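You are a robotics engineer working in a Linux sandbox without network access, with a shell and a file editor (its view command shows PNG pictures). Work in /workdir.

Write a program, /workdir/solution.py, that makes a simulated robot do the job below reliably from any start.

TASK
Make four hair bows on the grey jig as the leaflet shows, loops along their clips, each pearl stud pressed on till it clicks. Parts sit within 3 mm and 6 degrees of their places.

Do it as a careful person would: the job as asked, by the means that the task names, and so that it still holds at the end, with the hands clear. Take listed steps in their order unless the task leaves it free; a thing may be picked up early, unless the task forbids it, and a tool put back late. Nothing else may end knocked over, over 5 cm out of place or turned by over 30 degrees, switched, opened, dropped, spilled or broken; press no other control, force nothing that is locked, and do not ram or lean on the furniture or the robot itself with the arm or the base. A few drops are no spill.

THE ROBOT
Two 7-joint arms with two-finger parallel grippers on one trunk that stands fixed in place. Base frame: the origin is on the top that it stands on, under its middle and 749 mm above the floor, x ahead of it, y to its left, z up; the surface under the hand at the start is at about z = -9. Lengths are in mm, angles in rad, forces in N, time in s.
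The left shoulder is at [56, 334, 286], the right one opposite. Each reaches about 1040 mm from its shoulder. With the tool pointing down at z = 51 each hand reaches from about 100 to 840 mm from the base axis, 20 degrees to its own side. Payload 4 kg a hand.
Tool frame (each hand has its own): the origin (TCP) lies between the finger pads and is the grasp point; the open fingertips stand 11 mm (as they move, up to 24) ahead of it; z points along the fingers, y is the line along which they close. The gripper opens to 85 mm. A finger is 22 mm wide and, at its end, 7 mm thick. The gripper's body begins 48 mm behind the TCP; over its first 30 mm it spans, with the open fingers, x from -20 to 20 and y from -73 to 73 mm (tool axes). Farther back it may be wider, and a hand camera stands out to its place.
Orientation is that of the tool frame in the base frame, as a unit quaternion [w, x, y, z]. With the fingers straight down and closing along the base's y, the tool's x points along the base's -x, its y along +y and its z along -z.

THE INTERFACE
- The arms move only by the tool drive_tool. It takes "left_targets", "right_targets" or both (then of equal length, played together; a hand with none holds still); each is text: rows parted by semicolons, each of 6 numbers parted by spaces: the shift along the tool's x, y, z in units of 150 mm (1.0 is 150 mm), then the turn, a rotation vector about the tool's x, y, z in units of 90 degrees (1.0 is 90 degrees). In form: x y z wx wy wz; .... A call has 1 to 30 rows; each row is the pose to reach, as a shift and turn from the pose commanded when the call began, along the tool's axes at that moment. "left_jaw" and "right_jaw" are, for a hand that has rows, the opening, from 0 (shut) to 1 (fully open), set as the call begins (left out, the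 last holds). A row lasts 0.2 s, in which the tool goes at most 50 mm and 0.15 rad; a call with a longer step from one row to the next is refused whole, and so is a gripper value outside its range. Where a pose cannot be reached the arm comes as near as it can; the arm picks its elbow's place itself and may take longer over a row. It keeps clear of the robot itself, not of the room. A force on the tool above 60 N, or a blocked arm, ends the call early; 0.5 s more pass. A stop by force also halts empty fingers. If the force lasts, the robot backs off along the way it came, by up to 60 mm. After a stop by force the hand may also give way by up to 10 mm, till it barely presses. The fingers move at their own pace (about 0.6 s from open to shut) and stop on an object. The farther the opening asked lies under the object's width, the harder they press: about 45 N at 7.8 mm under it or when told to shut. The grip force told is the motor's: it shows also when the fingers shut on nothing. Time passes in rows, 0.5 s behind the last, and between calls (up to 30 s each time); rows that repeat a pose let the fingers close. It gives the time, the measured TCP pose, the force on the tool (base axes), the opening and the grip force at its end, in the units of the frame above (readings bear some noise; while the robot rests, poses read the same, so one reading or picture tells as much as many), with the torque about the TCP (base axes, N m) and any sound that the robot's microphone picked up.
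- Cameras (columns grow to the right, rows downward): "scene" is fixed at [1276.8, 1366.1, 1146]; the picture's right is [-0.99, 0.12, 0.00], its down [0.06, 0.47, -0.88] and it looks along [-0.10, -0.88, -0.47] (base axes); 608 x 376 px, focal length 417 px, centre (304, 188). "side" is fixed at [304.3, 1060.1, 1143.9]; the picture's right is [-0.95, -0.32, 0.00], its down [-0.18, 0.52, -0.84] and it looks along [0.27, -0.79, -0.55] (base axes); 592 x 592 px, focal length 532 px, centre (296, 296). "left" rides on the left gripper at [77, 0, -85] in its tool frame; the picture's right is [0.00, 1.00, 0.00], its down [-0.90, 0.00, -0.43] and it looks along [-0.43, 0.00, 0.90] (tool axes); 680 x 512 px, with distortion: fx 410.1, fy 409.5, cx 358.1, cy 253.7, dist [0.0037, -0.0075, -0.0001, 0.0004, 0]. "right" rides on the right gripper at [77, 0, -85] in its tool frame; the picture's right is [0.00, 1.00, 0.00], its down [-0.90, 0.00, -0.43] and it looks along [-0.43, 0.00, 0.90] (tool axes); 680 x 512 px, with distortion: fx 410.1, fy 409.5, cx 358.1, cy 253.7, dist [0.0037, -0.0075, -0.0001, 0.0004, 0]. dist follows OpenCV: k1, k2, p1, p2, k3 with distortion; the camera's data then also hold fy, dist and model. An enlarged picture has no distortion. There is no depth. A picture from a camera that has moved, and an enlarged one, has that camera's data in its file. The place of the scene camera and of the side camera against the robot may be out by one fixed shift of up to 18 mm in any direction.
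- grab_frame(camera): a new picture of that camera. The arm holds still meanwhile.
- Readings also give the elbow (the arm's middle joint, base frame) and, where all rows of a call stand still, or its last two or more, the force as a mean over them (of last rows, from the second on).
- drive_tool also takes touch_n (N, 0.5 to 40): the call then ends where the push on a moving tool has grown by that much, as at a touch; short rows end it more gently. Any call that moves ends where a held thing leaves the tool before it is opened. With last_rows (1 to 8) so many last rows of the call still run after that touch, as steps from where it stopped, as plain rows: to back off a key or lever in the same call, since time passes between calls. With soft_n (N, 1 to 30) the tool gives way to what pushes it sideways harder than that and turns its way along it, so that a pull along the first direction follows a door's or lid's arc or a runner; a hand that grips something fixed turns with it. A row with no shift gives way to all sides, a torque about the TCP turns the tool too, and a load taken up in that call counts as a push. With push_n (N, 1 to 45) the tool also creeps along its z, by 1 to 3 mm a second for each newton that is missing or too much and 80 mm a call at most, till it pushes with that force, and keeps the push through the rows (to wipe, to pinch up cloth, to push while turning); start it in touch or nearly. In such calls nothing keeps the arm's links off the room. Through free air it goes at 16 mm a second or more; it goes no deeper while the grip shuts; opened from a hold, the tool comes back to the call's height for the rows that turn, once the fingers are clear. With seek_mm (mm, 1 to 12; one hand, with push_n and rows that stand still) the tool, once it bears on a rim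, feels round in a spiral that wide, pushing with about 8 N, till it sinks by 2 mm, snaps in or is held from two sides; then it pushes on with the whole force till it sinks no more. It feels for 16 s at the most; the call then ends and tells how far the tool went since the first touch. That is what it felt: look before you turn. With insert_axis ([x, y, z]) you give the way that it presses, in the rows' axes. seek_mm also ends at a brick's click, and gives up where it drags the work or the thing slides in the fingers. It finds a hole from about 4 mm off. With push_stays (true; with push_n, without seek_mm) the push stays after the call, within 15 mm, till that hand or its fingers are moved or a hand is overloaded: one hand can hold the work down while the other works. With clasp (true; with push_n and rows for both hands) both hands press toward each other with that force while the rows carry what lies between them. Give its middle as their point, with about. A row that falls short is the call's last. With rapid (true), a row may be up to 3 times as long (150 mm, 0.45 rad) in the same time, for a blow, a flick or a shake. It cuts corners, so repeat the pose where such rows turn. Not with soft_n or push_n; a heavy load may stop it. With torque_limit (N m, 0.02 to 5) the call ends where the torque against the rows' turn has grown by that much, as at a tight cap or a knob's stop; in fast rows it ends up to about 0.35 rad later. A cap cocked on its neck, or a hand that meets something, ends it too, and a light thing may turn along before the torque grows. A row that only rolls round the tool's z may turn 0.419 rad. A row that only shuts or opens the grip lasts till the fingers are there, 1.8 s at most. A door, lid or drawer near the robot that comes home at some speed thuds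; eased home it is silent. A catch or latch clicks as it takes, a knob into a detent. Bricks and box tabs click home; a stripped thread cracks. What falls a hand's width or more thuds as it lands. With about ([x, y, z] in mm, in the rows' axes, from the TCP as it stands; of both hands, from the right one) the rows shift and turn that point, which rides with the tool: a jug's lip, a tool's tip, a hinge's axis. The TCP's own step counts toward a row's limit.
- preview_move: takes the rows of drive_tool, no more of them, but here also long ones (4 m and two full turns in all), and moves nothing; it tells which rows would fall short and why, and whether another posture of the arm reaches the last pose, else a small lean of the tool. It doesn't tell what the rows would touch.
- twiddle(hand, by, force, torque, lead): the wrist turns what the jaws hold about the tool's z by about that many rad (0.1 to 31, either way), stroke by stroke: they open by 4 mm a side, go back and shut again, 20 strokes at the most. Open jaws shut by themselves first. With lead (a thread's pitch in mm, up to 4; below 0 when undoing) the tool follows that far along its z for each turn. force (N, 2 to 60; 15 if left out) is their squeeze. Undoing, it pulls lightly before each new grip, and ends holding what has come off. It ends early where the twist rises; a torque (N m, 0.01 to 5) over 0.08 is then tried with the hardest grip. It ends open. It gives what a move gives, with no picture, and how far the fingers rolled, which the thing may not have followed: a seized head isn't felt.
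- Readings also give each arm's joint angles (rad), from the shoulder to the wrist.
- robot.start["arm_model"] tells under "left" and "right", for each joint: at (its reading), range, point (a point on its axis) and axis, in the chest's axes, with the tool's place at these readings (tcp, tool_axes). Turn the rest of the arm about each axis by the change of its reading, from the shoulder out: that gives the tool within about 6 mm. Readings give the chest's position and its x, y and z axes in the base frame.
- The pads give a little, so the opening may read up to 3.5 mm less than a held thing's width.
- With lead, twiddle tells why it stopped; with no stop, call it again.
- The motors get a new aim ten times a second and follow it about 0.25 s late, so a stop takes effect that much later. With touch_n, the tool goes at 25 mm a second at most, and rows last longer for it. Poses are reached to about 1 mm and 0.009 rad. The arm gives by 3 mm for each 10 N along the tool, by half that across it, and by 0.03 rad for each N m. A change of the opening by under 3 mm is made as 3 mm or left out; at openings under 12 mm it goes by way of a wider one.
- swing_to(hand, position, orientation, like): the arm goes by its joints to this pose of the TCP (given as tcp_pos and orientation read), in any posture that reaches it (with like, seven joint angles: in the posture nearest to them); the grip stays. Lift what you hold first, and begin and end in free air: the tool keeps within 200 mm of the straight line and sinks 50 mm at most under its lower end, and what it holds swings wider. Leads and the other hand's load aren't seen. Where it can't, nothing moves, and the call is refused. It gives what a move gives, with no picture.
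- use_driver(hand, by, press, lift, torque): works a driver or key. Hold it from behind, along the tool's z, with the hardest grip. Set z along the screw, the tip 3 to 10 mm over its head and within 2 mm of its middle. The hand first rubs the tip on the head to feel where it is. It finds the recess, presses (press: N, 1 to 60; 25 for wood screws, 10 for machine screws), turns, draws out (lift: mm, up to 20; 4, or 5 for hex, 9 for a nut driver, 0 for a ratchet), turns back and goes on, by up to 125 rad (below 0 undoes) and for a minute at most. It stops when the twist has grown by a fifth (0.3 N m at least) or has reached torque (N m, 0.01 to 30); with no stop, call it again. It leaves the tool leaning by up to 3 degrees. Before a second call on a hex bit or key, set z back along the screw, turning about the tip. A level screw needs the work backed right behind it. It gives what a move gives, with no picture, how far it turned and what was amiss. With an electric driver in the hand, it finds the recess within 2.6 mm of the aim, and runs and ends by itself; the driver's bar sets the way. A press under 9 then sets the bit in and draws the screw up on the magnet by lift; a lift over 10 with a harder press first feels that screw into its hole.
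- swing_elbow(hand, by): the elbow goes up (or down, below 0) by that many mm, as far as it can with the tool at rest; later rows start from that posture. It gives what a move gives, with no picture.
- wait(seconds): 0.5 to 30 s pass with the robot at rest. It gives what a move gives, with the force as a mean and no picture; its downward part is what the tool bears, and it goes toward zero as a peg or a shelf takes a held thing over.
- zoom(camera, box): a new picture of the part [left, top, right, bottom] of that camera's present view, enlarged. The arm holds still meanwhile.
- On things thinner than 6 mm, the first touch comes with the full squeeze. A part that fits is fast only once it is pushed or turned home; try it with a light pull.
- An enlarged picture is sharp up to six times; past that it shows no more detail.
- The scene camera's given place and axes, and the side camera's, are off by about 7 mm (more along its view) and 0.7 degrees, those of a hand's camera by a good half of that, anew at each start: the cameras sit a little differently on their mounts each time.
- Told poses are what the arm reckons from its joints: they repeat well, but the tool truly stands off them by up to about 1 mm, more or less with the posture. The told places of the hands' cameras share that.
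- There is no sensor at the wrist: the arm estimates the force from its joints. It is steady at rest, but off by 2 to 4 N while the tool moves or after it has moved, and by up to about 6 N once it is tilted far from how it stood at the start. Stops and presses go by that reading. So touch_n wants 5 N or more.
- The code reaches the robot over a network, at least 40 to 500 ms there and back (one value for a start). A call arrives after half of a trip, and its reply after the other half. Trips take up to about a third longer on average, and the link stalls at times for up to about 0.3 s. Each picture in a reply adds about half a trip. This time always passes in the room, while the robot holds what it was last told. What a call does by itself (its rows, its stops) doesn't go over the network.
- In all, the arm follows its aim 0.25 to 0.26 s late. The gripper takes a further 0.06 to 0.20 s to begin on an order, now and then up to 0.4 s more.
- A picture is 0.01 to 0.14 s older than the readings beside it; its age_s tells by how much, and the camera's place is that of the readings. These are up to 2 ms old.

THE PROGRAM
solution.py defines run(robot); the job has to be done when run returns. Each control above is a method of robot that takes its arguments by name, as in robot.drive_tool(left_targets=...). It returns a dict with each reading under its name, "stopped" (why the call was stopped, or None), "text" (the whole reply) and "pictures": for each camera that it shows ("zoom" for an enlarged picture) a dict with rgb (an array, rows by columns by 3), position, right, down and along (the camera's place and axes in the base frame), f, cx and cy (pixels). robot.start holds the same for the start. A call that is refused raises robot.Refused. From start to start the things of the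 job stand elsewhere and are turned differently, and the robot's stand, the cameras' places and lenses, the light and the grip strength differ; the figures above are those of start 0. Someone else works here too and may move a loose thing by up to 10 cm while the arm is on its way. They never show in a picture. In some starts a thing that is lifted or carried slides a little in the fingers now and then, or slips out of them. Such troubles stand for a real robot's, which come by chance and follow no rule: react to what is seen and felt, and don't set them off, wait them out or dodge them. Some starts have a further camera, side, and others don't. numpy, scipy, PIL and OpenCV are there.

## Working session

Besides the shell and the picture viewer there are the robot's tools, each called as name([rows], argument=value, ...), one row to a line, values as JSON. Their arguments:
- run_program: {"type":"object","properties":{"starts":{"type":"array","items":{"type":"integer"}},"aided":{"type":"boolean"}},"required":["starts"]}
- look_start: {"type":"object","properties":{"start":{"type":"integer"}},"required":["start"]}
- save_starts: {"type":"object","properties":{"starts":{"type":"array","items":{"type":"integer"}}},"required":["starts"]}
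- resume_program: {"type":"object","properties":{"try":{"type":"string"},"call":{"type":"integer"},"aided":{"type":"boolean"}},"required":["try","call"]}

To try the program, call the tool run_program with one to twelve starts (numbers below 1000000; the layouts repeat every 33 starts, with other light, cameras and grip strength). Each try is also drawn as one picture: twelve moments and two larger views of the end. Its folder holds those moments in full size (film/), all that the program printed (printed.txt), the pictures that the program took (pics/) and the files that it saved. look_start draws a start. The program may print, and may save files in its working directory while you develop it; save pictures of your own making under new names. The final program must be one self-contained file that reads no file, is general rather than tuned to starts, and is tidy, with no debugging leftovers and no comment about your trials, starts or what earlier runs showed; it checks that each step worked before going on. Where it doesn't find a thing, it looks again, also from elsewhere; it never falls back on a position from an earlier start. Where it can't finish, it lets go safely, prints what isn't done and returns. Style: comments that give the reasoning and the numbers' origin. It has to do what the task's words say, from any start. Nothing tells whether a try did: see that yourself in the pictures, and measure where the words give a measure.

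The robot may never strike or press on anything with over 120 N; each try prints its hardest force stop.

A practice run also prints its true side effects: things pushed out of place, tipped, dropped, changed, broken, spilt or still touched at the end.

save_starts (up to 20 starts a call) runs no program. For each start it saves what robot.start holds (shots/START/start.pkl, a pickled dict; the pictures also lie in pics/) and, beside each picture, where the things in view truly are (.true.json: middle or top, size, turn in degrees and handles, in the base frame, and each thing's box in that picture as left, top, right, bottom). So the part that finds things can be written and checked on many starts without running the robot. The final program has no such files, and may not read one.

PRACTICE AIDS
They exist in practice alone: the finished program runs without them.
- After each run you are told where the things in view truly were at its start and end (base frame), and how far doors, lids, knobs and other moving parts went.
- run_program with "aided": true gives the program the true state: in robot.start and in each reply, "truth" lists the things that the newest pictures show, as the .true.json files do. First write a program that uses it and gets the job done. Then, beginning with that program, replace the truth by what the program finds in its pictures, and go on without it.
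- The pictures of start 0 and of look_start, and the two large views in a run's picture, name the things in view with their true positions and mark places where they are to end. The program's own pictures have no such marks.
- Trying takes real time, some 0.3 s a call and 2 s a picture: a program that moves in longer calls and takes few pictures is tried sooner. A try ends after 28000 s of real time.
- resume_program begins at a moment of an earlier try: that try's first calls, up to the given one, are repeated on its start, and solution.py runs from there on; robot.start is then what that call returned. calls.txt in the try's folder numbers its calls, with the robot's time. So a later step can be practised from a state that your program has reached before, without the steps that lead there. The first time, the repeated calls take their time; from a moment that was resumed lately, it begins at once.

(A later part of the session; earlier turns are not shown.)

```bash
cd /workdir && python3 -c "
import cv2, scipy, numpy, PIL; print(cv2.__version__, scipy.__version__, numpy.__version__, PIL.__version__)
import importlib
for m in ['matplotlib','sklearn','torch','skimage','mujoco','numba']:
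    try: importlib.import_module(m); print(m,'ok')
    except Exception as e: print(m,'no')
"; which gcc g++ cc
cat > summ.py <<'E'
import pickle,json,glob,sys
import numpy as np
for i in map(int,sys.argv[1:]):
    s=pickle.load(open(f'shots/{i}/start.pkl','rb'))
    t=json.load(open(f'shots/{i}/pics/000_scene.true.json'))['things']
    print(i,'L',s['left_tcp_pos'],'R',s['right_tcp_pos'],{c:(p['position'].round().tolist(),p['rgb'].shape[:2],p['f']) for c,p in s['pictures'].items()})
    d={}
    for x in t: d.setdefault(x['name'],[]).append((*[int(v) for v in x['centre']],int(x['yaw']))+((('tilt',x['tilt']),) if x['tilt'] else ()))
    for k,v in d.items(): print('   ',k,v, {tuple(x['size']) for x in t if x['name']==k})
E
python3 summ.py $(seq 0 19)
```

```text
4.12.0 1.16.1 2.3.5 12.3.0
matplotlib no
sklearn no
torch no
skimage no
mujoco ok
numba no
0 L [454.6, 299.1, 330.1] R [452.4, -83.1, 325.5] {'scene': ([1277.0, 1366.0, 1146.0], (376, 608), 417.3), 'right': ([376.0, -82.0, 411.0], (512, 680), 410.1), 'left': ([378.0, 299.0, 415.0], (512, 680), 410.1), 'side': ([304.0, 1060.0, 1144.0], (592, 592), 532.5)}
    bow jig [(446, -50, 2, 137)] {(240.0, 160.0, 21.0)}
    bow clip [(553, -390, 12, -128), (719, -278, 20, 123), (776, -252, 20, -24), (754, -310, 20, -122)] {(50.0, 14.0, 41.0)}
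    large ribbon loop [(674, -163, 5, 147), (703, -112, 5, 149), (616, -263, 5, 151), (645, -213, 5, 153)] {(82.0, 36.0, 11.0)}
    small ribbon loop [(260, 95, 4, 134), (222, 63, 4, 135), (354, 174, 4, -60), (306, 143, 4, 129)] {(56.0, 25.0, 10.0)}
    pearl stud [(245, 182, 7, 168), (350, 292, -1, -150), (268, 262, 7, 157)] {(16.0, 16.0, 15.0)}
1 L [418.5, 449.9, 260.0] R [375.9, -3.3, 288.7] {'scene': ([1441.0, 1552.0, 648.0], (376, 608), 429.1), 'right': ([300.0, -3.0, 374.0], (512, 680), 410.1), 'left': ([342.0, 449.0, 346.0], (512, 680), 410.1), 'side': ([25.0, 2099.0, 785.0], (592, 592), 813.3)}
    bow jig [(441, -44, 5, 136)] {(240.0, 160.0, 21.0)}
    bow clip [(619, -266, 23, 33), (705, -270, 23, 46), (769, -164, 23, 48), (803, -206, 23, 131)] {(50.0, 14.0, 41.0)}
    large ribbon loop [(680, -162, 8, 131), (722, -122, 8, 133), (595, -419, 0, -141), (639, -203, 8, 137)] {(82.0, 36.0, 11.0)}
    small ribbon loop [(231, 216, 7, -41), (229, 82, 7, 138), (349, 207, 7, 135), (340, 316, -1, 162)] {(56.0, 25.0, 10.0)}
    pearl stud [(350, 157, 10, 150), (312, 176, 10, 71), (239, 268, 10, 64)] {(16.0, 16.0, 15.0)}
2 L [536.4, 472.2, 283.6] R [375.5, -24.0, 267.5] {'scene': ([70.0, 2180.0, 878.0], (376, 608), 516.5), 'right': ([299.0, -23.0, 352.0], (512, 680), 410.1), 'left': ([460.0, 472.0, 369.0], (512, 680), 410.1), 'side': ([448.0, 1379.0, 717.0], (592, 592), 571.2)}
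    bow jig [(452, -28, 6, 139)] {(240.0, 160.0, 21.0)}
    bow clip [(579, -285, 16, -104), (685, -258, 24, -108), (822, -190, 24, -135), (733, -186, 24, -132)] {(50.0, 14.0, 41.0)}
    large ribbon loop [(687, -136, 9, 132), (728, -95, 9, 134), (605, -219, 9, 136), (646, -177, 9, 138)] {(82.0, 36.0, 11.0)}
    small ribbon loop [(404, 262, 0, -135), (239, 86, 8, 137), (291, 110, 8, 131), (290, 307, 8, 132)] {(56.0, 25.0, 10.0)}
    pearl stud [(171, 135, 11, -139), (256, 229, 11, -93), (381, 181, 11, 132)] {(16.0, 16.0, 15.0)}
3 L [423.2, 341.4, 303.1] R [367.9, -75.4, 328.1] {'scene': ([1467.0, 1358.0, 1233.0], (376, 608), 408.3), 'right': ([292.0, -75.0, 413.0], (512, 680), 410.1), 'left': ([347.0, 341.0, 388.0], (512, 680), 410.1), 'side': ([67.0, 2025.0, 1046.0], (592, 592), 813.3)}
    bow jig [(469, -62, 3, 135)] {(240.0, 160.0, 21.0)}
    bow clip [(683, -336, 21, 126), (720, -312, 21, -47), (780, -273, 21, 122), (829, -241, 21, 120)] {(50.0, 14.0, 41.0)}
    large ribbon loop [(716, -175, 6, 120), (765, -143, 6, 122), (596, -423, -2, -40), (675, -242, 6, 144)] {(82.0, 36.0, 11.0)}
    small ribbon loop [(277, 115, 6, 143), (238, 72, 6, 140), (355, 201, 6, 137), (397, 278, -2, 148)] {(56.0, 25.0, 10.0)}
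    pearl stud [(335, 104, 8, -136), (326, 315, 0, 76), (175, 112, 8, 170)] {(16.0, 16.0, 15.0)}
4 L [423.9, 340.1, 335.3] R [373.5, -39.7, 339.5] {'scene': ([928.0, 1014.0, 1004.0], (376, 608), 336.3), 'right': ([297.0, -39.0, 425.0], (512, 680), 410.1), 'left': ([347.0, 340.0, 420.0], (512, 680), 410.1), 'side': ([550.0, 2192.0, 1229.0], (592, 592), 682.2)}
    bow jig [(449, -86, 8, 141)] {(240.0, 160.0, 21.0)}
    bow clip [(583, -278, 26, 72), (726, -311, 26, 142), (590, -155, 18, -130), (820, -167, 18, 139)] {(50.0, 14.0, 41.0)}
    large ribbon loop [(672, -192, 11, 138), (709, -147, 11, 140), (616, -414, 3, -70), (635, -237, 11, 144)] {(82.0, 36.0, 11.0)}
    small ribbon loop [(217, 191, 10, 67), (227, 21, 10, 143), (344, 140, 10, -31), (275, 170, 10, -124)] {(56.0, 25.0, 10.0)}
    pearl stud [(287, 123, 13, 19), (412, 189, 5, 160), (315, 100, 13, -5)] {(16.0, 16.0, 15.0)}
5 L [507.5, 369.4, 280.7] R [375.9, -13.5, 271.0] {'scene': ([1022.0, 1129.0, 728.0], (376, 608), 337.1), 'right': ([300.0, -13.0, 356.0], (512, 680), 410.1), 'left': ([431.0, 368.0, 366.0], (512, 680), 410.1), 'side': ([837.0, 1836.0, 887.0], (592, 592), 551.6)}
    bow jig [(472, 10, 3, -140)] {(240.0, 160.0, 21.0)}
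    bow clip [(693, -272, 21, 127), (769, -249, 21, -7), (778, -188, 21, -148), (837, -175, 21, 121)] {(50.0, 14.0, 41.0)}
    large ribbon loop [(723, -110, 6, 121), (771, -78, 6, 123), (595, -443, -2, 148), (675, -142, 6, 127)] {(82.0, 36.0, 11.0)}
    small ribbon loop [(278, 134, 6, 136), (235, 96, 6, 133), (381, 200, 7, -123, ('tilt', 3)), (322, 172, 6, 127)] {(56.0, 25.0, 10.0)}
    pearl stud [(318, 237, 8, -117)] {(16.0, 16.0, 15.0)}
    bow leaflet [(347, -249, 125, 133)] {(420.0, 193.0, 265.0)}
    stud parts board [(270, 187, -1, 131)] {(250.0, 250.0, 12.0)}
6 L [442.5, 545.1, 334.9] R [375.8, -11.3, 280.5] {'scene': ([1496.0, 1456.0, 1026.0], (376, 608), 397.5), 'right': ([300.0, -11.0, 366.0], (512, 680), 410.1), 'left': ([365.0, 545.0, 419.0], (512, 680), 410.1), 'side': ([314.0, 1631.0, 1149.0], (592, 592), 778.1)}
    bow jig [(426, -54, 2, -40)] {(240.0, 160.0, 21.0)}
    large ribbon loop [(632, -170, 5, 128), (676, -132, 5, 130), (633, -336, 5, -47, ('tilt', 1)), (589, -209, 5, 134)] {(82.0, 36.0, 11.0)}
    small ribbon loop [(240, 230, 4, 108), (228, 113, 4, 133), (348, 258, 4, 114), (290, 251, 4, 137)] {(56.0, 25.0, 10.0)}
    bow clip [(666, -297, 20, 132), (726, -270, 20, 144), (772, -232, 20, -125)] {(50.0, 14.0, 41.0)}
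    pearl stud [(179, 173, 7, -72), (352, 343, -1, 102), (251, 296, 7, 75), (108, 178, -1, -20)] {(16.0, 16.0, 15.0)}
7 L [458.1, 292.4, 255.6] R [449.4, -94.3, 255.2] {'scene': ([1184.0, 1088.0, 608.0], (376, 608), 322.3), 'right': ([373.0, -94.0, 340.0], (512, 680), 410.1), 'left': ([382.0, 292.0, 341.0], (512, 680), 410.1), 'side': ([1029.0, 2310.0, 812.0], (592, 592), 650.0)}
    bow jig [(437, -61, 3, 134)] {(240.0, 160.0, 21.0)}
    bow clip [(531, -383, 13, -167), (742, -304, 21, 136), (788, -277, 21, 139), (815, -232, 21, -26)] {(50.0, 14.0, 41.0)}
    large ribbon loop [(678, -193, 6, 130), (720, -153, 6, 132), (593, -272, 6, 134), (635, -233, 6, 136)] {(82.0, 36.0, 11.0)}
    small ribbon loop [(268, 112, 5, 129), (241, 52, 5, 138), (362, 177, 5, 135)] {(56.0, 25.0, 10.0)}
    bow leaflet [(262, -243, 125, 127)] {(420.0, 193.0, 265.0)}
    stud parts board [(269, 145, -2, 136)] {(250.0, 250.0, 12.0)}
    clip parts board [(687, -246, -2, 133)] {(250.0, 250.0, 12.0)}
8 L [403.8, 219.9, 338.4] R [450.2, -94.2, 306.6] {'scene': ([-532.0, -878.0, 1449.0], (376, 608), 516.5), 'right': ([374.0, -94.0, 392.0], (512, 680), 410.1), 'left': ([328.0, 219.0, 423.0], (512, 680), 410.1), 'side': ([118.0, 1042.0, 742.0], (592, 592), 691.1)}
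    bow jig [(467, -61, 3, 135)] {(240.0, 160.0, 21.0)}
    bow clip [(615, -416, 13, -121), (675, -282, 21, -135), (868, -252, 13, -136), (741, -268, 21, -21)] {(50.0, 14.0, 41.0)}
    large ribbon loop [(678, -190, 6, 132), (719, -149, 6, 134), (596, -272, 6, 136), (637, -231, 6, 138)] {(82.0, 36.0, 11.0)}
    small ribbon loop [(296, 98, 6, 133), (250, 62, 6, 130), (222, 116, 6, -154), (352, 119, 6, 85)] {(56.0, 25.0, 10.0)}
    pearl stud [(208, 182, 8, -11), (298, 223, 8, -15), (304, 182, 8, -95)] {(16.0, 16.0, 15.0)}
9 L [422.4, 342.2, 304.3] R [374.3, -40.8, 306.6] {'scene': ([313.0, 1234.0, 735.0], (376, 608), 488.7), 'right': ([298.0, -40.0, 391.0], (512, 680), 410.1), 'left': ([346.0, 342.0, 389.0], (512, 680), 410.1), 'side': ([-122.0, 2002.0, 904.0], (592, 592), 813.3)}
    bow jig [(491, -32, 7, 140)] {(240.0, 160.0, 21.0)}
    bow clip [(560, -371, 17, -115), (732, -187, 25, 50), (782, -186, 25, 60), (834, -141, 25, 137)] {(50.0, 14.0, 41.0)}
    large ribbon loop [(707, -111, 10, 137), (744, -66, 10, 139), (633, -200, 10, 141), (670, -155, 10, 143)] {(82.0, 36.0, 11.0)}
    small ribbon loop [(329, 121, 9, 7), (247, 82, 9, 144), (393, 197, 10, -129, ('tilt', 2)), (316, 223, 9, -133)] {(56.0, 25.0, 10.0)}
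    pearl stud [(212, 205, 12, -146), (251, 178, 12, 52), (420, 258, 4, -174)] {(16.0, 16.0, 15.0)}
10 L [471.0, 270.6, 246.8] R [372.2, -54.5, 318.3] {'scene': ([1169.0, 1924.0, 730.0], (376, 608), 516.5), 'right': ([296.0, -54.0, 403.0], (512, 680), 410.1), 'left': ([395.0, 270.0, 332.0], (512, 680), 410.1), 'side': ([387.0, 878.0, 606.0], (592, 592), 515.8)}
    bow jig [(437, -74, 8, 140)] {(240.0, 160.0, 21.0)}
    bow clip [(519, -409, 18, 36), (694, -283, 26, -108), (785, -268, 26, 160), (799, -221, 26, 134)] {(50.0, 14.0, 41.0)}
    large ribbon loop [(674, -183, 11, 134), (714, -141, 11, 136), (645, -417, 3, 167), (597, -231, 11, 48)] {(82.0, 36.0, 11.0)}
    small ribbon loop [(262, 58, 10, 145), (224, 14, 10, 142), (337, 147, 10, 139), (300, 102, 10, 136)] {(56.0, 25.0, 10.0)}
    pearl stud [(283, 287, 5, -35), (333, 230, 5, 39), (300, 187, 13, -32)] {(16.0, 16.0, 15.0)}
11 L [489.4, 518.5, 252.8] R [376.0, -11.8, 343.5] {'scene': ([1339.0, 1140.0, 767.0], (376, 608), 308.3), 'right': ([299.0, -11.0, 428.0], (512, 680), 410.1), 'left': ([413.0, 518.0, 338.0], (512, 680), 410.1), 'side': ([475.0, 831.0, 1051.0], (592, 592), 414.6)}
    bow jig [(435, -18, 7, 133)] {(240.0, 160.0, 21.0)}
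    bow clip [(627, -273, 25, 118), (691, -229, 25, -58), (818, -269, 3, -130, ('tilt', 90)), (711, -170, 25, -142)] {(50.0, 14.0, 41.0)}
    large ribbon loop [(652, -135, 10, 136), (690, -91, 10, 138), (492, -455, 2, -43), (614, -178, 10, 142)] {(82.0, 36.0, 11.0)}
    small ribbon loop [(269, 174, 9, 122), (248, 122, 9, 144), (354, 260, 9, 141), (319, 214, 9, 138)] {(56.0, 25.0, 10.0)}
    pearl stud [(242, 246, 12, 55), (204, 261, 12, 7), (232, 65, 4, 127)] {(16.0, 16.0, 15.0)}
12 L [453.8, 298.8, 285.7] R [444.6, -116.8, 285.6] {'scene': ([992.0, 660.0, 1387.0], (376, 608), 250.9), 'right': ([368.0, -116.0, 370.0], (512, 680), 410.1), 'left': ([378.0, 298.0, 371.0], (512, 680), 410.1), 'side': ([-673.0, -971.0, 1389.0], (592, 592), 813.3)}
    bow jig [(417, -102, 2, 128)] {(240.0, 160.0, 21.0)}
    bow clip [(533, -486, 12, -77), (658, -393, 20, 126), (710, -213, 20, -50), (754, -348, 20, 128)] {(50.0, 14.0, 41.0)}
    large ribbon loop [(643, -259, 5, 127), (688, -222, 5, 129), (448, -450, -3, 44), (594, -330, 5, 116)] {(82.0, 36.0, 11.0)}
    small ribbon loop [(422, 195, -3, -123), (223, 51, 5, 130), (337, 101, 5, 139), (302, 192, 5, -161)] {(56.0, 25.0, 10.0)}
    pearl stud [(380, 126, 7, 132), (369, 155, 7, -139), (148, 67, -1, 152)] {(16.0, 16.0, 15.0)}
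13 L [391.4, 242.2, 316.6] R [451.4, -85.0, 290.7] {'scene': ([535.0, 1248.0, 714.0], (376, 608), 505.8), 'right': ([376.0, -85.0, 376.0], (512, 680), 410.1), 'left': ([315.0, 242.0, 402.0], (512, 680), 410.1), 'side': ([1593.0, 1407.0, 717.0], (592, 592), 403.5)}
    bow jig [(453, -79, 1, 132)] {(240.0, 160.0, 21.0)}
    bow clip [(639, -356, 19, 127), (694, -317, 19, -50), (766, -329, 19, 9), (794, -275, 19, 121)] {(50.0, 14.0, 41.0)}
    large ribbon loop [(680, -210, 4, 121), (728, -178, 4, 123), (584, -275, 4, 125), (632, -243, 4, 127)] {(82.0, 36.0, 11.0)}
    small ribbon loop [(284, 83, 3, 134), (238, 47, 3, 131), (374, 156, 3, 128), (284, 246, 3, -70)] {(56.0, 25.0, 10.0)}
    pearl stud [(174, 88, 6, 9), (266, 153, 6, 8), (317, 169, 6, -82)] {(16.0, 16.0, 15.0)}
14 L [451.5, 470.6, 319.5] R [376.1, 5.4, 313.2] {'scene': ([135.0, 2057.0, 1168.0], (376, 608), 516.5), 'right': ([299.0, 6.0, 398.0], (512, 680), 410.1), 'left': ([376.0, 470.0, 405.0], (512, 680), 410.1), 'side': ([371.0, 1503.0, 1403.0], (592, 592), 675.5)}
    bow jig [(440, -14, 2, -146)] {(240.0, 160.0, 21.0)}
    large ribbon loop [(664, -167, 5, 138), (700, -122, 5, 140), (541, -365, -3, 109), (627, -212, 5, 144)] {(82.0, 36.0, 11.0)}
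    small ribbon loop [(275, 116, 5, 141), (234, 74, 5, 138), (153, 158, 5, 46), (251, 263, 5, 10)] {(56.0, 25.0, 10.0)}
    bow clip [(699, -290, 20, -68), (745, -246, 20, -98), (801, -283, 12, 51)] {(50.0, 14.0, 41.0)}
    pearl stud [(414, 227, -1, 146), (409, 182, 7, 1), (337, 233, 7, -178), (209, 221, 7, 103)] {(16.0, 16.0, 15.0)}
15 L [443.8, 422.1, 317.0] R [458.0, -42.2, 264.2] {'scene': ([1016.0, 1125.0, 723.0], (376, 608), 336.9), 'right': ([382.0, -41.0, 349.0], (512, 680), 410.1), 'left': ([368.0, 422.0, 402.0], (512, 680), 410.1), 'side': ([821.0, 1831.0, 881.0], (592, 592), 549.9)}
    bow jig [(498, 30, 5, 41)] {(240.0, 160.0, 21.0)}
    bow clip [(614, -447, 15, 30), (763, -234, 23, 152), (791, -184, 23, 150), (786, -117, 23, 97)] {(50.0, 14.0, 41.0)}
    large ribbon loop [(689, -127, 8, 148), (717, -76, 8, 150), (639, -356, 0, 176), (661, -177, 8, 154)] {(82.0, 36.0, 11.0)}
    small ribbon loop [(233, 168, 7, 29), (263, 76, 7, 142), (317, 104, 7, -140), (358, 209, 7, -131)] {(56.0, 25.0, 10.0)}
    pearl stud [(331, 235, 10, 59), (449, 224, 2, 60)] {(16.0, 16.0, 15.0)}
    bow leaflet [(287, -205, 127, 136)] {(420.0, 193.0, 265.0)}
16 L [530.4, 441.1, 289.6] R [376.2, 3.0, 268.4] {'scene': ([295.0, 1225.0, 742.0], (376, 608), 472.1), 'right': ([300.0, 4.0, 353.0], (512, 680), 410.1), 'left': ([454.0, 441.0, 375.0], (512, 680), 410.1), 'side': ([-134.0, 1997.0, 911.0], (592, 592), 813.3)}
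    bow jig [(508, 22, 9, -141)] {(240.0, 160.0, 21.0)}
    bow clip [(630, -467, 19, -8), (792, -259, 27, 147), (799, -183, 27, -156), (880, -187, 27, -136)] {(50.0, 14.0, 41.0)}
    large ribbon loop [(728, -145, 12, 143), (761, -97, 12, 145), (663, -241, 12, 147), (696, -193, 12, 149)] {(82.0, 36.0, 11.0)}
    small ribbon loop [(316, 117, 12, 143), (277, 74, 12, 140), (334, 238, 12, -33), (355, 160, 12, 134)] {(56.0, 25.0, 10.0)}
    pearl stud [(216, 132, 14, 130), (296, 277, 14, -86), (278, 196, 14, 58)] {(16.0, 16.0, 15.0)}
17 L [437.5, 505.0, 250.5] R [456.9, -50.7, 257.0] {'scene': ([390.0, 1238.0, 1046.0], (376, 608), 383.8), 'right': ([380.0, -50.0, 342.0], (512, 680), 410.1), 'left': ([361.0, 504.0, 336.0], (512, 680), 410.1), 'side': ([5.0, 2006.0, 1314.0], (592, 592), 813.3)}
    bow jig [(434, -36, 3, 138)] {(240.0, 160.0, 21.0)}
    bow clip [(669, -327, 21, -25), (706, -293, 21, -178), (734, -226, 21, 136), (801, -212, 21, 45)] {(50.0, 14.0, 41.0)}
    large ribbon loop [(649, -146, 6, 134), (688, -104, 6, 136), (597, -365, -2, 100), (609, -189, 6, 140)] {(82.0, 36.0, 11.0)}
    small ribbon loop [(245, 129, 5, 142), (205, 86, 5, 139), (315, 314, -3, 152), (284, 171, 5, 133)] {(56.0, 25.0, 10.0)}
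    pearl stud [(176, 141, 8, 84), (296, 248, 8, -158), (231, 189, 8, 54)] {(16.0, 16.0, 15.0)}
18 L [561.0, 408.2, 260.5] R [451.6, -85.4, 330.3] {'scene': ([630.0, 1748.0, 676.0], (376, 608), 516.5), 'right': ([376.0, -84.0, 416.0], (512, 680), 410.1), 'left': ([485.0, 408.0, 346.0], (512, 680), 410.1), 'side': ([852.0, 1042.0, 566.0], (592, 592), 352.5)}
    bow jig [(477, -59, 5, 136)] {(240.0, 160.0, 21.0)}
    bow clip [(595, -401, 15, -27), (820, -190, 23, -137), (798, -285, 23, -19), (865, -220, 23, 121)] {(50.0, 14.0, 41.0)}
    large ribbon loop [(719, -168, 8, 129), (762, -129, 8, 131), (708, -327, 8, 143), (676, -207, 8, 135)] {(82.0, 36.0, 11.0)}
    small ribbon loop [(235, 152, 7, -128), (268, 54, 7, 141), (407, 154, 7, 166), (345, 140, 7, 135)] {(56.0, 25.0, 10.0)}
    pearl stud [(387, 285, 2, -127), (310, 264, 10, -99), (367, 206, 10, -58)] {(16.0, 16.0, 15.0)}
19 L [467.9, 589.1, 284.3] R [376.4, 4.5, 299.8] {'scene': ([1233.0, 1150.0, 908.0], (376, 608), 327.1), 'right': ([300.0, 5.0, 385.0], (512, 680), 410.1), 'left': ([392.0, 589.0, 369.0], (512, 680), 410.1), 'side': ([186.0, 1194.0, 1004.0], (592, 592), 637.9)}
    bow jig [(419, 72, 4, -144)] {(240.0, 160.0, 21.0)}
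    bow clip [(466, -297, 1, -62, ('tilt', 90)), (606, -231, 22, 134), (661, -198, 22, 48), (690, -151, 22, 130)] {(50.0, 14.0, 41.0)}
    large ribbon loop [(567, -106, 7, 130), (609, -66, 7, 132), (483, -186, 7, 134), (525, -146, 7, 136)] {(82.0, 36.0, 11.0)}
    small ribbon loop [(261, 178, 7, 136), (217, 140, 7, 133), (362, 242, 7, -45), (305, 216, 7, 127)] {(56.0, 25.0, 10.0)}
    pearl stud [(146, 191, 9, 23), (138, 235, 9, -151), (243, 267, 9, -103)] {(16.0, 16.0, 15.0)}which: no gcc in (/usr/local/sbin:/usr/local/bin:/usr/sbin:/usr/bin:/sbin:/bin)
which: no g++ in (/usr/local/sbin:/usr/local/bin:/usr/sbin:/usr/bin:/sbin:/bin)
which: no cc in (/usr/local/sbin:/usr/local/bin:/usr/sbin:/usr/bin:/sbin:/bin)
```

```bash
cd /workdir && mkdir -p tmp && cat > mont.py <<'E'
import sys,cv2,numpy as np
def montage(ims,cols,w=None,labels=None):
    if w is None: w=ims[0].shape[1]
    out=[cv2.resize(i,(w,int(i.shape[0]*w/i.shape[1])),interpolation=cv2.INTER_AREA if w<i.shape[1] else cv2.INTER_CUBIC) for i in ims]
    h=max(i.shape[0] for i in out)
    rows=(len(out)+cols-1)//cols
    M=np.zeros((rows*h,cols*w,3),np.uint8)
    for k,i in enumerate(out):
        if i.ndim==2: i=cv2.cvtColor(i,cv2.COLOR_GRAY2BGR)
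        i=i.copy()
        if labels: 
            cv2.putText(i,str(labels[k]),(3,14),0,0.45,(0,0,0),3);cv2.putText(i,str(labels[k]),(3,14),0,0.45,(0,255,255),1)
        M[k//cols*h:k//cols*h+i.shape[0],k%cols*w:k%cols*w+w]=i
    return M
if __name__=='__main__':
    out,cols,w=sys.argv[1],int(sys.argv[2]),int(sys.argv[3])
    fs=sys.argv[4:]
    cv2.imwrite(out,montage([cv2.imread(f) for f in fs],cols,w,[f[-28:] for f in fs]))
E
python3 mont.py tmp/m.png 4 450 $(for i in 1 2 3 4; do for c in scene side left right; do echo shots/$i/pics/000_$c.png; done; done)
```

```text
(no output)
```

View /workdir/tmp/m.png

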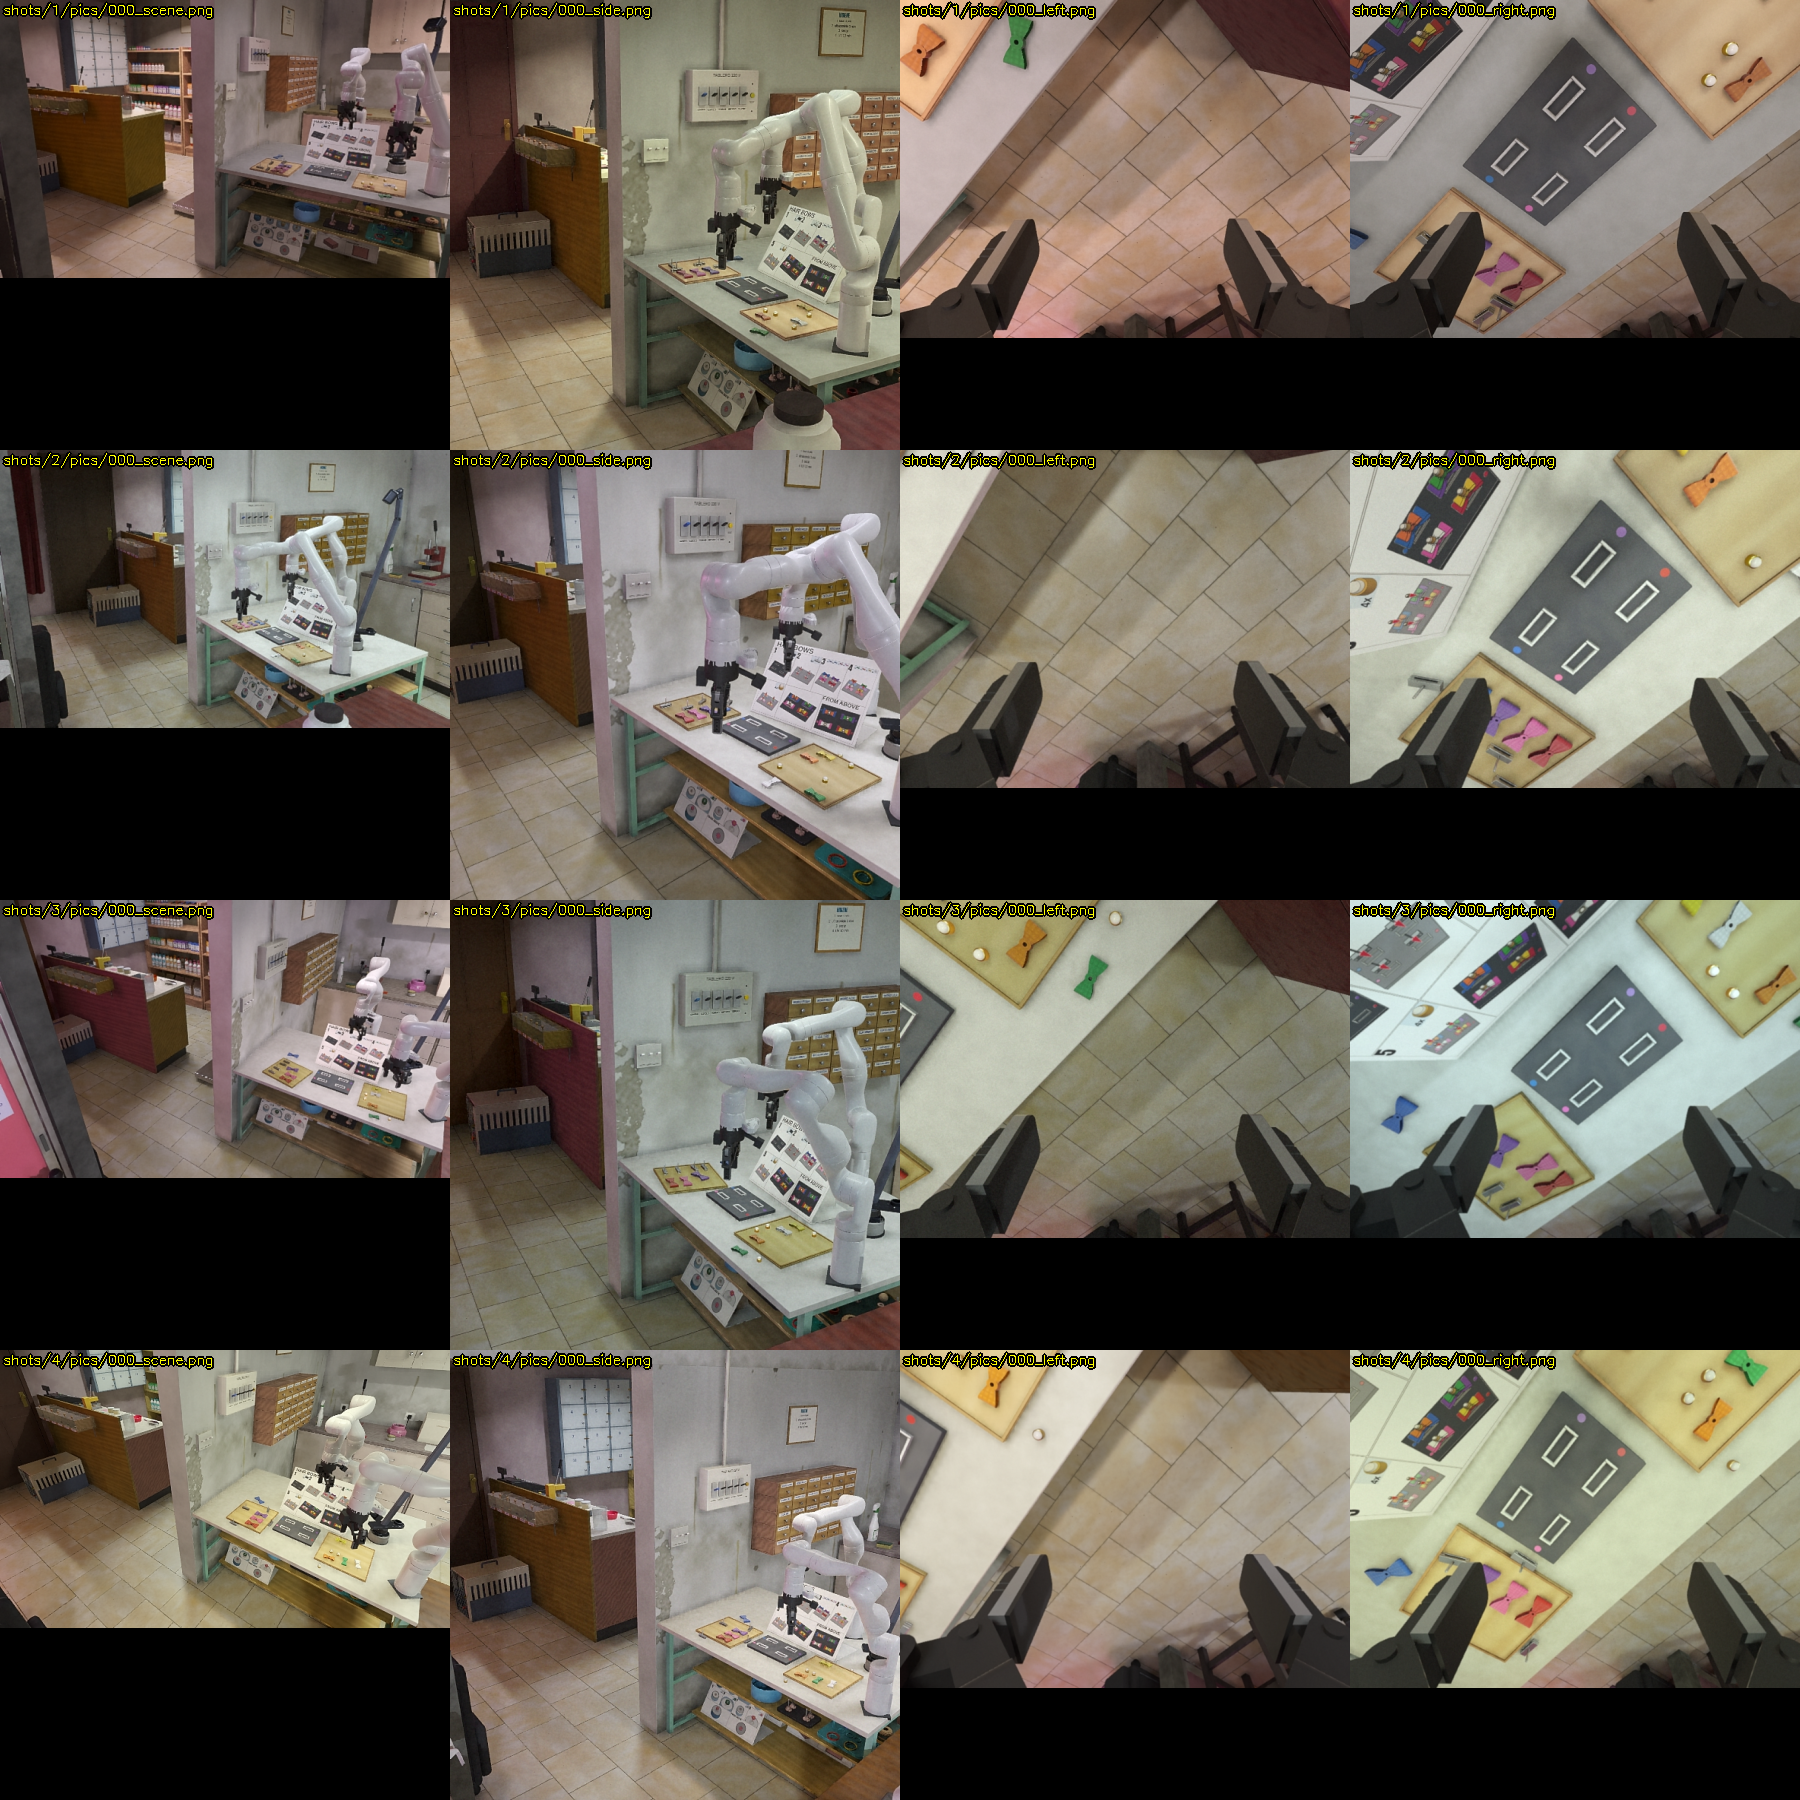

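```bash
cd /workdir && cat > lib0.py <<'E'
import numpy as np, pickle
from scipy.spatial.transform import Rotation as Rot
def qR(q): return Rot.from_quat([q[1],q[2],q[3],q[0]]).as_matrix()
def Rq(R):
    q=Rot.from_matrix(R).as_quat(); return [float(q[3]),float(q[0]),float(q[1]),float(q[2])]
def down(yaw,pitch=0):
    # yaw: heading in which the camera looks (tool -x)
    return Rot.from_euler('z',yaw,degrees=True).as_matrix()@np.diag([-1.,1,-1])@Rot.from_euler('y',pitch,degrees=True).as_matrix()
def proj(p,X):
    d=np.asarray(X,float)-p['position']
    return np.stack([p['cx']+p['f']*(d@p['right'])/(d@p['along']),p['cy']+p.get('fy',p['f'])*(d@p['down'])/(d@p['along'])],-1)
class Arm:
    def __init__(s,robot,h):
        s.r=robot;s.h=h;s.p=np.array(robot.start[h+'_tcp_pos']);s.R=qR(robot.start[h+'_orientation'])
    def rows(s,p,R,step=45,astep=0.14,hold=0):
        d=s.R.T@(np.array(p,float)-s.p); w=Rot.from_matrix(s.R.T@R).as_rotvec()
        n=int(max(1,np.ceil(np.linalg.norm(d)/step),np.ceil(np.linalg.norm(w)/astep)))
        fr=[k/n for k in range(1,n+1)]+[1]*hold
        return ';'.join(' '.join('%.5f'%v for v in [*(d*f/150),*(w*f/(np.pi/2))]) for f in fr)
    def go(s,p=None,R=None,jaw=None,step=45,hold=0,**kw):
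        p=s.p if p is None else np.array(p,float); R=s.R if R is None else R
        a={s.h+'_targets':s.rows(p,R,step,hold=hold)}
        if jaw is not None: a[s.h+'_jaw']=jaw/85
        o=s.r.drive_tool(**a,**kw)
        s.p,s.R=p,R
        s.rep(o)
        if o['stopped'] or 'push_n' in kw: s.sync(o)
        return o
    def rep(s,o):
        h=s.h
        print(h,'t',o['time'],'cmd',s.p.round(1),'got',o[h+'_tcp_pos'],'dR',Rot.from_matrix(qR(o[h+'_orientation'])@s.R.T).as_rotvec().round(3),'F',o[h+'_force'],'T',o[h+'_wrist_torque'],'open',o[h+'_opening'],o[h+'_grasp_force'],'q',o[h+'_joint angles'],o['stopped'],[l for l in o['text'].split('\n') if not l.startswith(('left_','right_','chest','time'))],list(o.get('pictures',{})))
    def sync(s,o):
        s.p=np.array(o[s.h+'_tcp_pos']);s.R=qR(o[s.h+'_orientation'])
    def swing(s,p,R,**kw):
        o=s.r.swing_to(hand=s.h,position=[float(v) for v in p],orientation=Rq(R),**kw)
        s.p,s.R=np.array(p,float),R; s.rep(o); return o
def zoom_at(robot,cam,pic,X,r):
    c=proj(pic,X); d=(np.array(X)-pic['position'])@pic['along']; k=r*pic['f']/d
    H,W=pic['rgb'].shape[:2]
    b=[max(0,int(c[0]-k)),max(0,int(c[1]-k)),min(W,int(c[0]+k)),min(H,int(c[1]+k))]
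    o=robot.zoom(camera=cam,box=b); z=o['pictures']['zoom']
    print('zoom',b,{a:(v if a!='rgb' else v.shape) for a,v in z.items()})
    return o
E
cat lib0.py > solution.py; cat >> solution.py <<'E'
def run(robot):
    L=Arm(robot,'left');R=Arm(robot,'right')
    print(robot.start.get('truth'))
    o=R.go([680,-260,280],down(-45,10))
    print(o['text']); print(o.keys())
    o=L.swing([490,-30,250],down(-137,-30))
    o=robot.grab_frame(camera='left'); print(o['text'])
    print(o.get('truth'))
    for b in ([100,0,620,400],[100,0,360,200],[360,0,620,200],[100,170,360,370],[360,170,620,370]):
        z=robot.zoom(camera='left',box=b)['pictures']['zoom']
        print('zoom',b,{a:(v if a!='rgb' else v.shape) for a,v in z.items()})
E
```

```text
(no output)
```

run_program(starts=[0], aided=true)

```text
start 0: the program ran to its end; ended at 16 s after 8 calls; force stops 0; side effects: none; picture: runs/002_start0/film.png
truly, at the start (base frame, mm): bow jig middle [446.0, -50.0, 2.0], turned 137.0 degrees; bow clip middle [553.0, -390.0, 12.0], turned -128.0 degrees; large ribbon loop middle [674.0, -163.0, 5.0], turned 147.0 degrees; small ribbon loop middle [260.0, 95.0, 4.0], turned 134.0 degrees; bow clip middle [719.0, -278.0, 20.0], turned 123.0 degrees; large ribbon loop middle [703.0, -112.0, 5.0], turned 149.0 degrees; small ribbon loop middle [222.0, 63.0, 4.0], turned 135.0 degrees; bow clip middle [776.0, -252.0, 20.0], turned -24.0 degrees; large ribbon loop middle [616.0, -263.0, 5.0], turned 151.0 degrees; small ribbon loop middle [354.0, 174.0, 4.0], turned -60.0 degrees; bow clip middle [754.0, -310.0, 20.0], turned -122.0 degrees; large ribbon loop middle [645.0, -213.0, 5.0], turned 153.0 degrees; small ribbon loop middle [306.0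, 143.0, 4.0], turned 129.0 degrees; pearl stud middle [245.0, 182.0, 7.0], turned 168.0 degrees; pearl stud middle [350.0, 292.0, -1.0], turned -150.0 degrees; pearl stud middle [268.0, 262.0, 7.0], turned 157.0 degrees
truly, at the end (base frame, mm): bow jig middle [446.0, -50.0, 2.0], turned 137.0 degrees; bow clip middle [553.0, -390.0, 12.0], turned -128.0 degrees; large ribbon loop middle [674.0, -163.0, 5.0], turned 147.0 degrees; small ribbon loop middle [260.0, 95.0, 4.0], turned 134.0 degrees; bow clip middle [719.0, -278.0, 20.0], turned 123.0 degrees; large ribbon loop middle [703.0, -112.0, 5.0], turned 149.0 degrees; small ribbon loop middle [222.0, 63.0, 4.0], turned 135.0 degrees; bow clip middle [776.0, -252.0, 20.0], turned -24.0 degrees; large ribbon loop middle [616.0, -263.0, 5.0], turned 151.0 degrees; small ribbon loop middle [354.0, 174.0, 4.0], turned -60.0 degrees; bow clip middle [754.0, -310.0, 20.0], turned -122.0 degrees; large ribbon loop middle [645.0, -213.0, 5.0], turned 153.0 degrees; small ribbon loop middle [306.0, 143.0, 4.0], turned 129.0 degrees; pearl stud middle [245.0, 182.0, 7.0], turned 168.0 degrees; pearl stud middle [350.0, 292.0, -1.0], turned -150.0 degrees; pearl stud middle [268.0, 262.0, 7.0], turned 157.0 degrees
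': 'large ribbon loop', 'centre': [616.0, -263.0, 5.0], 'size': [82.0, 36.0, 11.0], 'yaw': 151.0, 'tilt': 0, 'foot_top_z': [-1.0, 10.0]}, {'name': 'small ribbon loop', 'centre': [354.0, 174.0, 4.0], 'size': [56.0, 25.0, 10.0], 'yaw': -60.0, 'tilt': 0, 'foot_top_z': [-1.0, 9.0]}, {'name': 'bow clip', 'centre': [754.0, -310.0, 20.0], 'size': [50.0, 14.0, 41.0], 'yaw': -122.0, 'tilt': 0, 'foot_top_z': [-1.0, 40.0]}, {'name': 'large ribbon loop', 'centre': [645.0, -213.0, 5.0], 'size': [82.0, 36.0, 11.0], 'yaw': 153.0, 'tilt': 0, 'foot_top_z': [-1.0, 10.0]}, {'name': 'small ribbon loop', 'centre': [306.0, 143.0, 4.0], 'size': [56.0, 25.0, 10.0], 'yaw': 129.0, 'tilt': 0, 'foot_top_z': [-1.0, 9.0]}, {'name': 'pearl stud', 'centre': [245.0, 182.0, 7.0], 'size': [16.0, 16.0, 15.0], 'yaw': 168.0, 'tilt': 0, 'foot_top_z': [-1.0, 15.0]}, {'name': 'pearl stud', 'centre': [350.0, 292.0, -1.0], 'size': [16.0, 16.0, 15.0], 'yaw': -150.0, 'tilt': 0, 'foot_top_z': [-9.0, 7.0]}, {'name': 'pearl stud', 'centre': [268.0, 262.0, 7.0], 'size': [16.0, 16.0, 15.0], 'yaw': 157.0, 'tilt': 0, 'foot_top_z': [-1.0, 15.0]}]
zoom [100, 0, 620, 400] {'position': array([569. ,  44.4, 285.8]), 'right': array([ 0.6802, -0.7331, -0.0033]), 'down': array([-0.4117, -0.3857,  0.8257]), 'along': array([-0.6065, -0.5602, -0.5642]), 'f': 524.5, 'cx': 337.7, 'cy': 325.5, 'age_s': 0.054, 'rgb': (513, 680, 3)}
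zoom [100, 0, 360, 200] {'position': array([569. ,  44.5, 285.8]), 'right': array([ 0.6802, -0.7331, -0.0033]), 'down': array([-0.4117, -0.3857,  0.8257]), 'along': array([-0.6066, -0.5602, -0.5641]), 'f': 1048.1, 'cx': 668.2, 'cy': 650.6, 'age_s': 0.035, 'rgb': (513, 680, 3)}
zoom [360, 0, 620, 200] {'position': array([569. ,  44.5, 285.8]), 'right': array([ 0.6801, -0.7331, -0.0033]), 'down': array([-0.4117, -0.3857,  0.8257]), 'along': array([-0.6066, -0.5602, -0.5642]), 'f': 1049.0, 'cx': 2.3, 'cy': 650.6, 'age_s': 0.025, 'rgb': (513, 680, 3)}
zoom [100, 170, 360, 370] {'position': array([569. ,  44.5, 285.9]), 'right': array([ 0.6801, -0.7331, -0.0032]), 'down': array([-0.4117, -0.3857,  0.8256]), 'along': array([-0.6065, -0.5602, -0.5642]), 'f': 1050.3, 'cx': 668.4, 'cy': 214.6, 'age_s': 0.039, 'rgb': (513, 680, 3)}
zoom [360, 170, 620, 370] {'position': array([569. ,  44.5, 285.9]), 'right': array([ 0.6801, -0.7331, -0.0032]), 'down': array([-0.4117, -0.3857,  0.8256]), 'along': array([-0.6065, -0.5602, -0.5642]), 'f': 1050.8, 'cx': 2.2, 'cy': 214.6, 'age_s': 0.03, 'rgb': (513, 680, 3)}
```

```bash
cd /workdir && ls runs/002_start0 runs/002_start0/pics; cut -c1-600 runs/002_start0/printed.txt; cat runs/002_start0/calls.txt | cut -c1-200
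```

```text
runs/002_start0:
calls.txt
film
film.png
pics
printed.txt
solution.py

runs/002_start0/pics:
000_left.json
000_left.png
000_right.json
000_right.png
000_scene.json
000_scene.png
000_side.json
000_side.png
004_left.json
004_left.png
005_zoom.json
005_zoom.png
006_zoom.json
006_zoom.png
007_zoom.json
007_zoom.png
008_zoom.json
008_zoom.png
009_zoom.json
009_zoom.png
[{'name': 'bow jig', 'centre': [446.0, -50.0, 2.0], 'size': [240.0, 160.0, 21.0], 'yaw': 137.0, 'tilt': 0, 'foot_top_z': [-9.0, 12.0]}, {'name': 'bow clip', 'centre': [553.0, -390.0, 12.0], 'size': [50.0, 14.0, 41.0], 'yaw': -128.0, 'tilt': 0, 'foot_top_z': [-9.0, 32.0]}, {'name': 'large ribbon loop', 'centre': [674.0, -163.0, 5.0], 'size': [82.0, 36.0, 11.0], 'yaw': 147.0, 'tilt': 0, 'foot_top_z': [-1.0, 10.0]}, {'name': 'small ribbon loop', 'centre': [260.0, 95.0, 4.0], 'size': [56.0, 25.0, 10.0], 'yaw': 134.0, 'tilt': 0, 'foot_top_z': [-1.0, 9.0]}, {'name': 'bow clip', 'centre': [719.0, -27
right t 2.9 cmd [ 680. -260.  280.] got [680.2, -258.3, 280.4] dR [-0.004  0.001  0.005] F [1.4, -1.0, 0.1] T [0.03, 0.14, -0.15] open 85.2 0.1 q [0.023, 1.004, -0.175, 0.342, 0.014, 1.913, 2.238] None ["right joints allow a turn about the tool's z of: [5.411, -0.873]"] []
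time: 2.9
left_tcp_pos: [454.6, 299.1, 330.0]
left_orientation: [0.002, 0.001, 1.0, -0.001]
left_force: [-0.1, -0.1, 0.1]
left_wrist_torque: [0.01, -0.01, 0.01]
left_opening: 85.2
left_grasp_force: 0.1
left_joint angles: [-0.745, 0.445, -1.237, 1.525, 0.421, 1.466, 2.639]
left_elbow: [182.1, 456.2, 668.0]
right_tcp_pos: [680.2, -258.3, 280.4]
right_orientation: [-0.08, 0.379, 0.921, 0.031]
right_force: [1.4, -1.0, 0.1]
right_wrist_torque: [0.03, 0.14, -0.15]
right_opening: 85.2
right_grasp_force: 0.1
right_joint angles: [0.023, 1.004, -0.175, 0.342, 0.014, 1.913, 2.238]
right_elbow: [414.0, -326.9, 512.9]
right joints allow a turn about the tool's z of: [5.411, -0.873]
chest position: [0.1, 0.1, 285.7]
chest axes: [[1.0, 0.0, 0.0], [0.0, 1.0, 0.0], [0.0, 0.0, 1.0]]
dict_keys(['stopped', 'text', 'time', 'left_tcp_pos', 'left_orientation', 'left_force', 'left_wrist_torque', 'left_opening', 'left_grasp_force', 'left_joint angles', 'left_elbow', 'right_tcp_pos', 'right_orientation', 'right_force', 'right_wrist_torque', 'right_opening', 'right_grasp_force', 'right_joint angles', 'right_elbow', "right joints allow a turn about the tool's z of", 'chest position', 'chest axes', 'truth', 'pictures'])
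left t 14.3 cmd [490. -30. 250.] got [489.5, -29.9, 250.5] dR [ 0.001  0.003 -0.   ] F [1.2, 1.9, 0.6] T [-0.18, 0.05, 0.0] open 85.2 0.0 q [0.511, 0.773, 0.169, 1.025, -0.588, 1.604, -1.07] None [] []
taken
[{'name': 'bow jig', 'centre': [446.0, -50.0, 2.0], 'size': [240.0, 160.0, 21.0], 'yaw': 137.0, 'tilt': 0, 'foot_top_z': [-9.0, 12.0]}, {'name': 'bow clip', 'centre': [553.0, -390.0, 12.0], 'size': [50.0, 14.0, 41.0], 'yaw': -128.0, 'tilt': 0, 'foot_top_z': [-9.0, 32.0]}, {'name': 'large ribbon loop', 'centre': [674.0, -163.0, 5.0], 'size': [82.0, 36.0, 11.0], 'yaw': 147.0, 'tilt': 0, 'foot_top_z': [-1.0, 10.0]}, {'name': 'small ribbon loop', 'centre': [260.0, 95.0, 4.0], 'size': [56.0, 25.0, 10.0], 'yaw': 134.0, 'tilt': 0, 'foot_top_z': [-1.0, 9.0]}, {'name': 'bow clip', 'centre': [719.0, -27
zoom [100, 0, 620, 400] {'position': array([569. ,  44.4, 285.8]), 'right': array([ 0.6802, -0.7331, -0.0033]), 'down': array([-0.4117, -0.3857,  0.8257]), 'along': array([-0.6065, -0.5602, -0.5642]), 'f': 524.5, 'cx': 337.7, 'cy': 325.5, 'age_s': 0.054, 'rgb': (513, 680, 3)}
zoom [100, 0, 360, 200] {'position': array([569. ,  44.5, 285.8]), 'right': array([ 0.6802, -0.7331, -0.0033]), 'down': array([-0.4117, -0.3857,  0.8257]), 'along': array([-0.6066, -0.5602, -0.5641]), 'f': 1048.1, 'cx': 668.2, 'cy': 650.6, 'age_s': 0.035, 'rgb': (513, 680, 3)}
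zoom [360, 0, 620, 200] {'position': array([569. ,  44.5, 285.8]), 'right': array([ 0.6801, -0.7331, -0.0033]), 'down': array([-0.4117, -0.3857,  0.8257]), 'along': array([-0.6066, -0.5602, -0.5642]), 'f': 1049.0, 'cx': 2.3, 'cy': 650.6, 'age_s': 0.025, 'rgb': (513, 680, 3)}
zoom [100, 170, 360, 370] {'position': array([569. ,  44.5, 285.9]), 'right': array([ 0.6801, -0.7331, -0.0032]), 'down': array([-0.4117, -0.3857,  0.8256]), 'along': array([-0.6065, -0.5602, -0.5642]), 'f': 1050.3, 'cx': 668.4, 'cy': 214.6, 'age_s': 0.039, 'rgb': (513, 680, 3)}
zoom [360, 170, 620, 370] {'position': array([569. ,  44.5, 285.9]), 'right': array([ 0.6801, -0.7331, -0.0032]), 'down': array([-0.4117, -0.3857,  0.8256]), 'along': array([-0.6065, -0.5602, -0.5642]), 'f': 1050.8, 'cx': 2.2, 'cy': 214.6, 'age_s': 0.03, 'rgb': (513, 680, 3)}
1 2.9 s drive_tool
2 14.3 s swing_to
3 14.5 s grab_frame
4 14.7 s zoom
5 14.8 s zoom
6 15.0 s zoom
7 15.2 s zoom
8 15.4 s zoom
```

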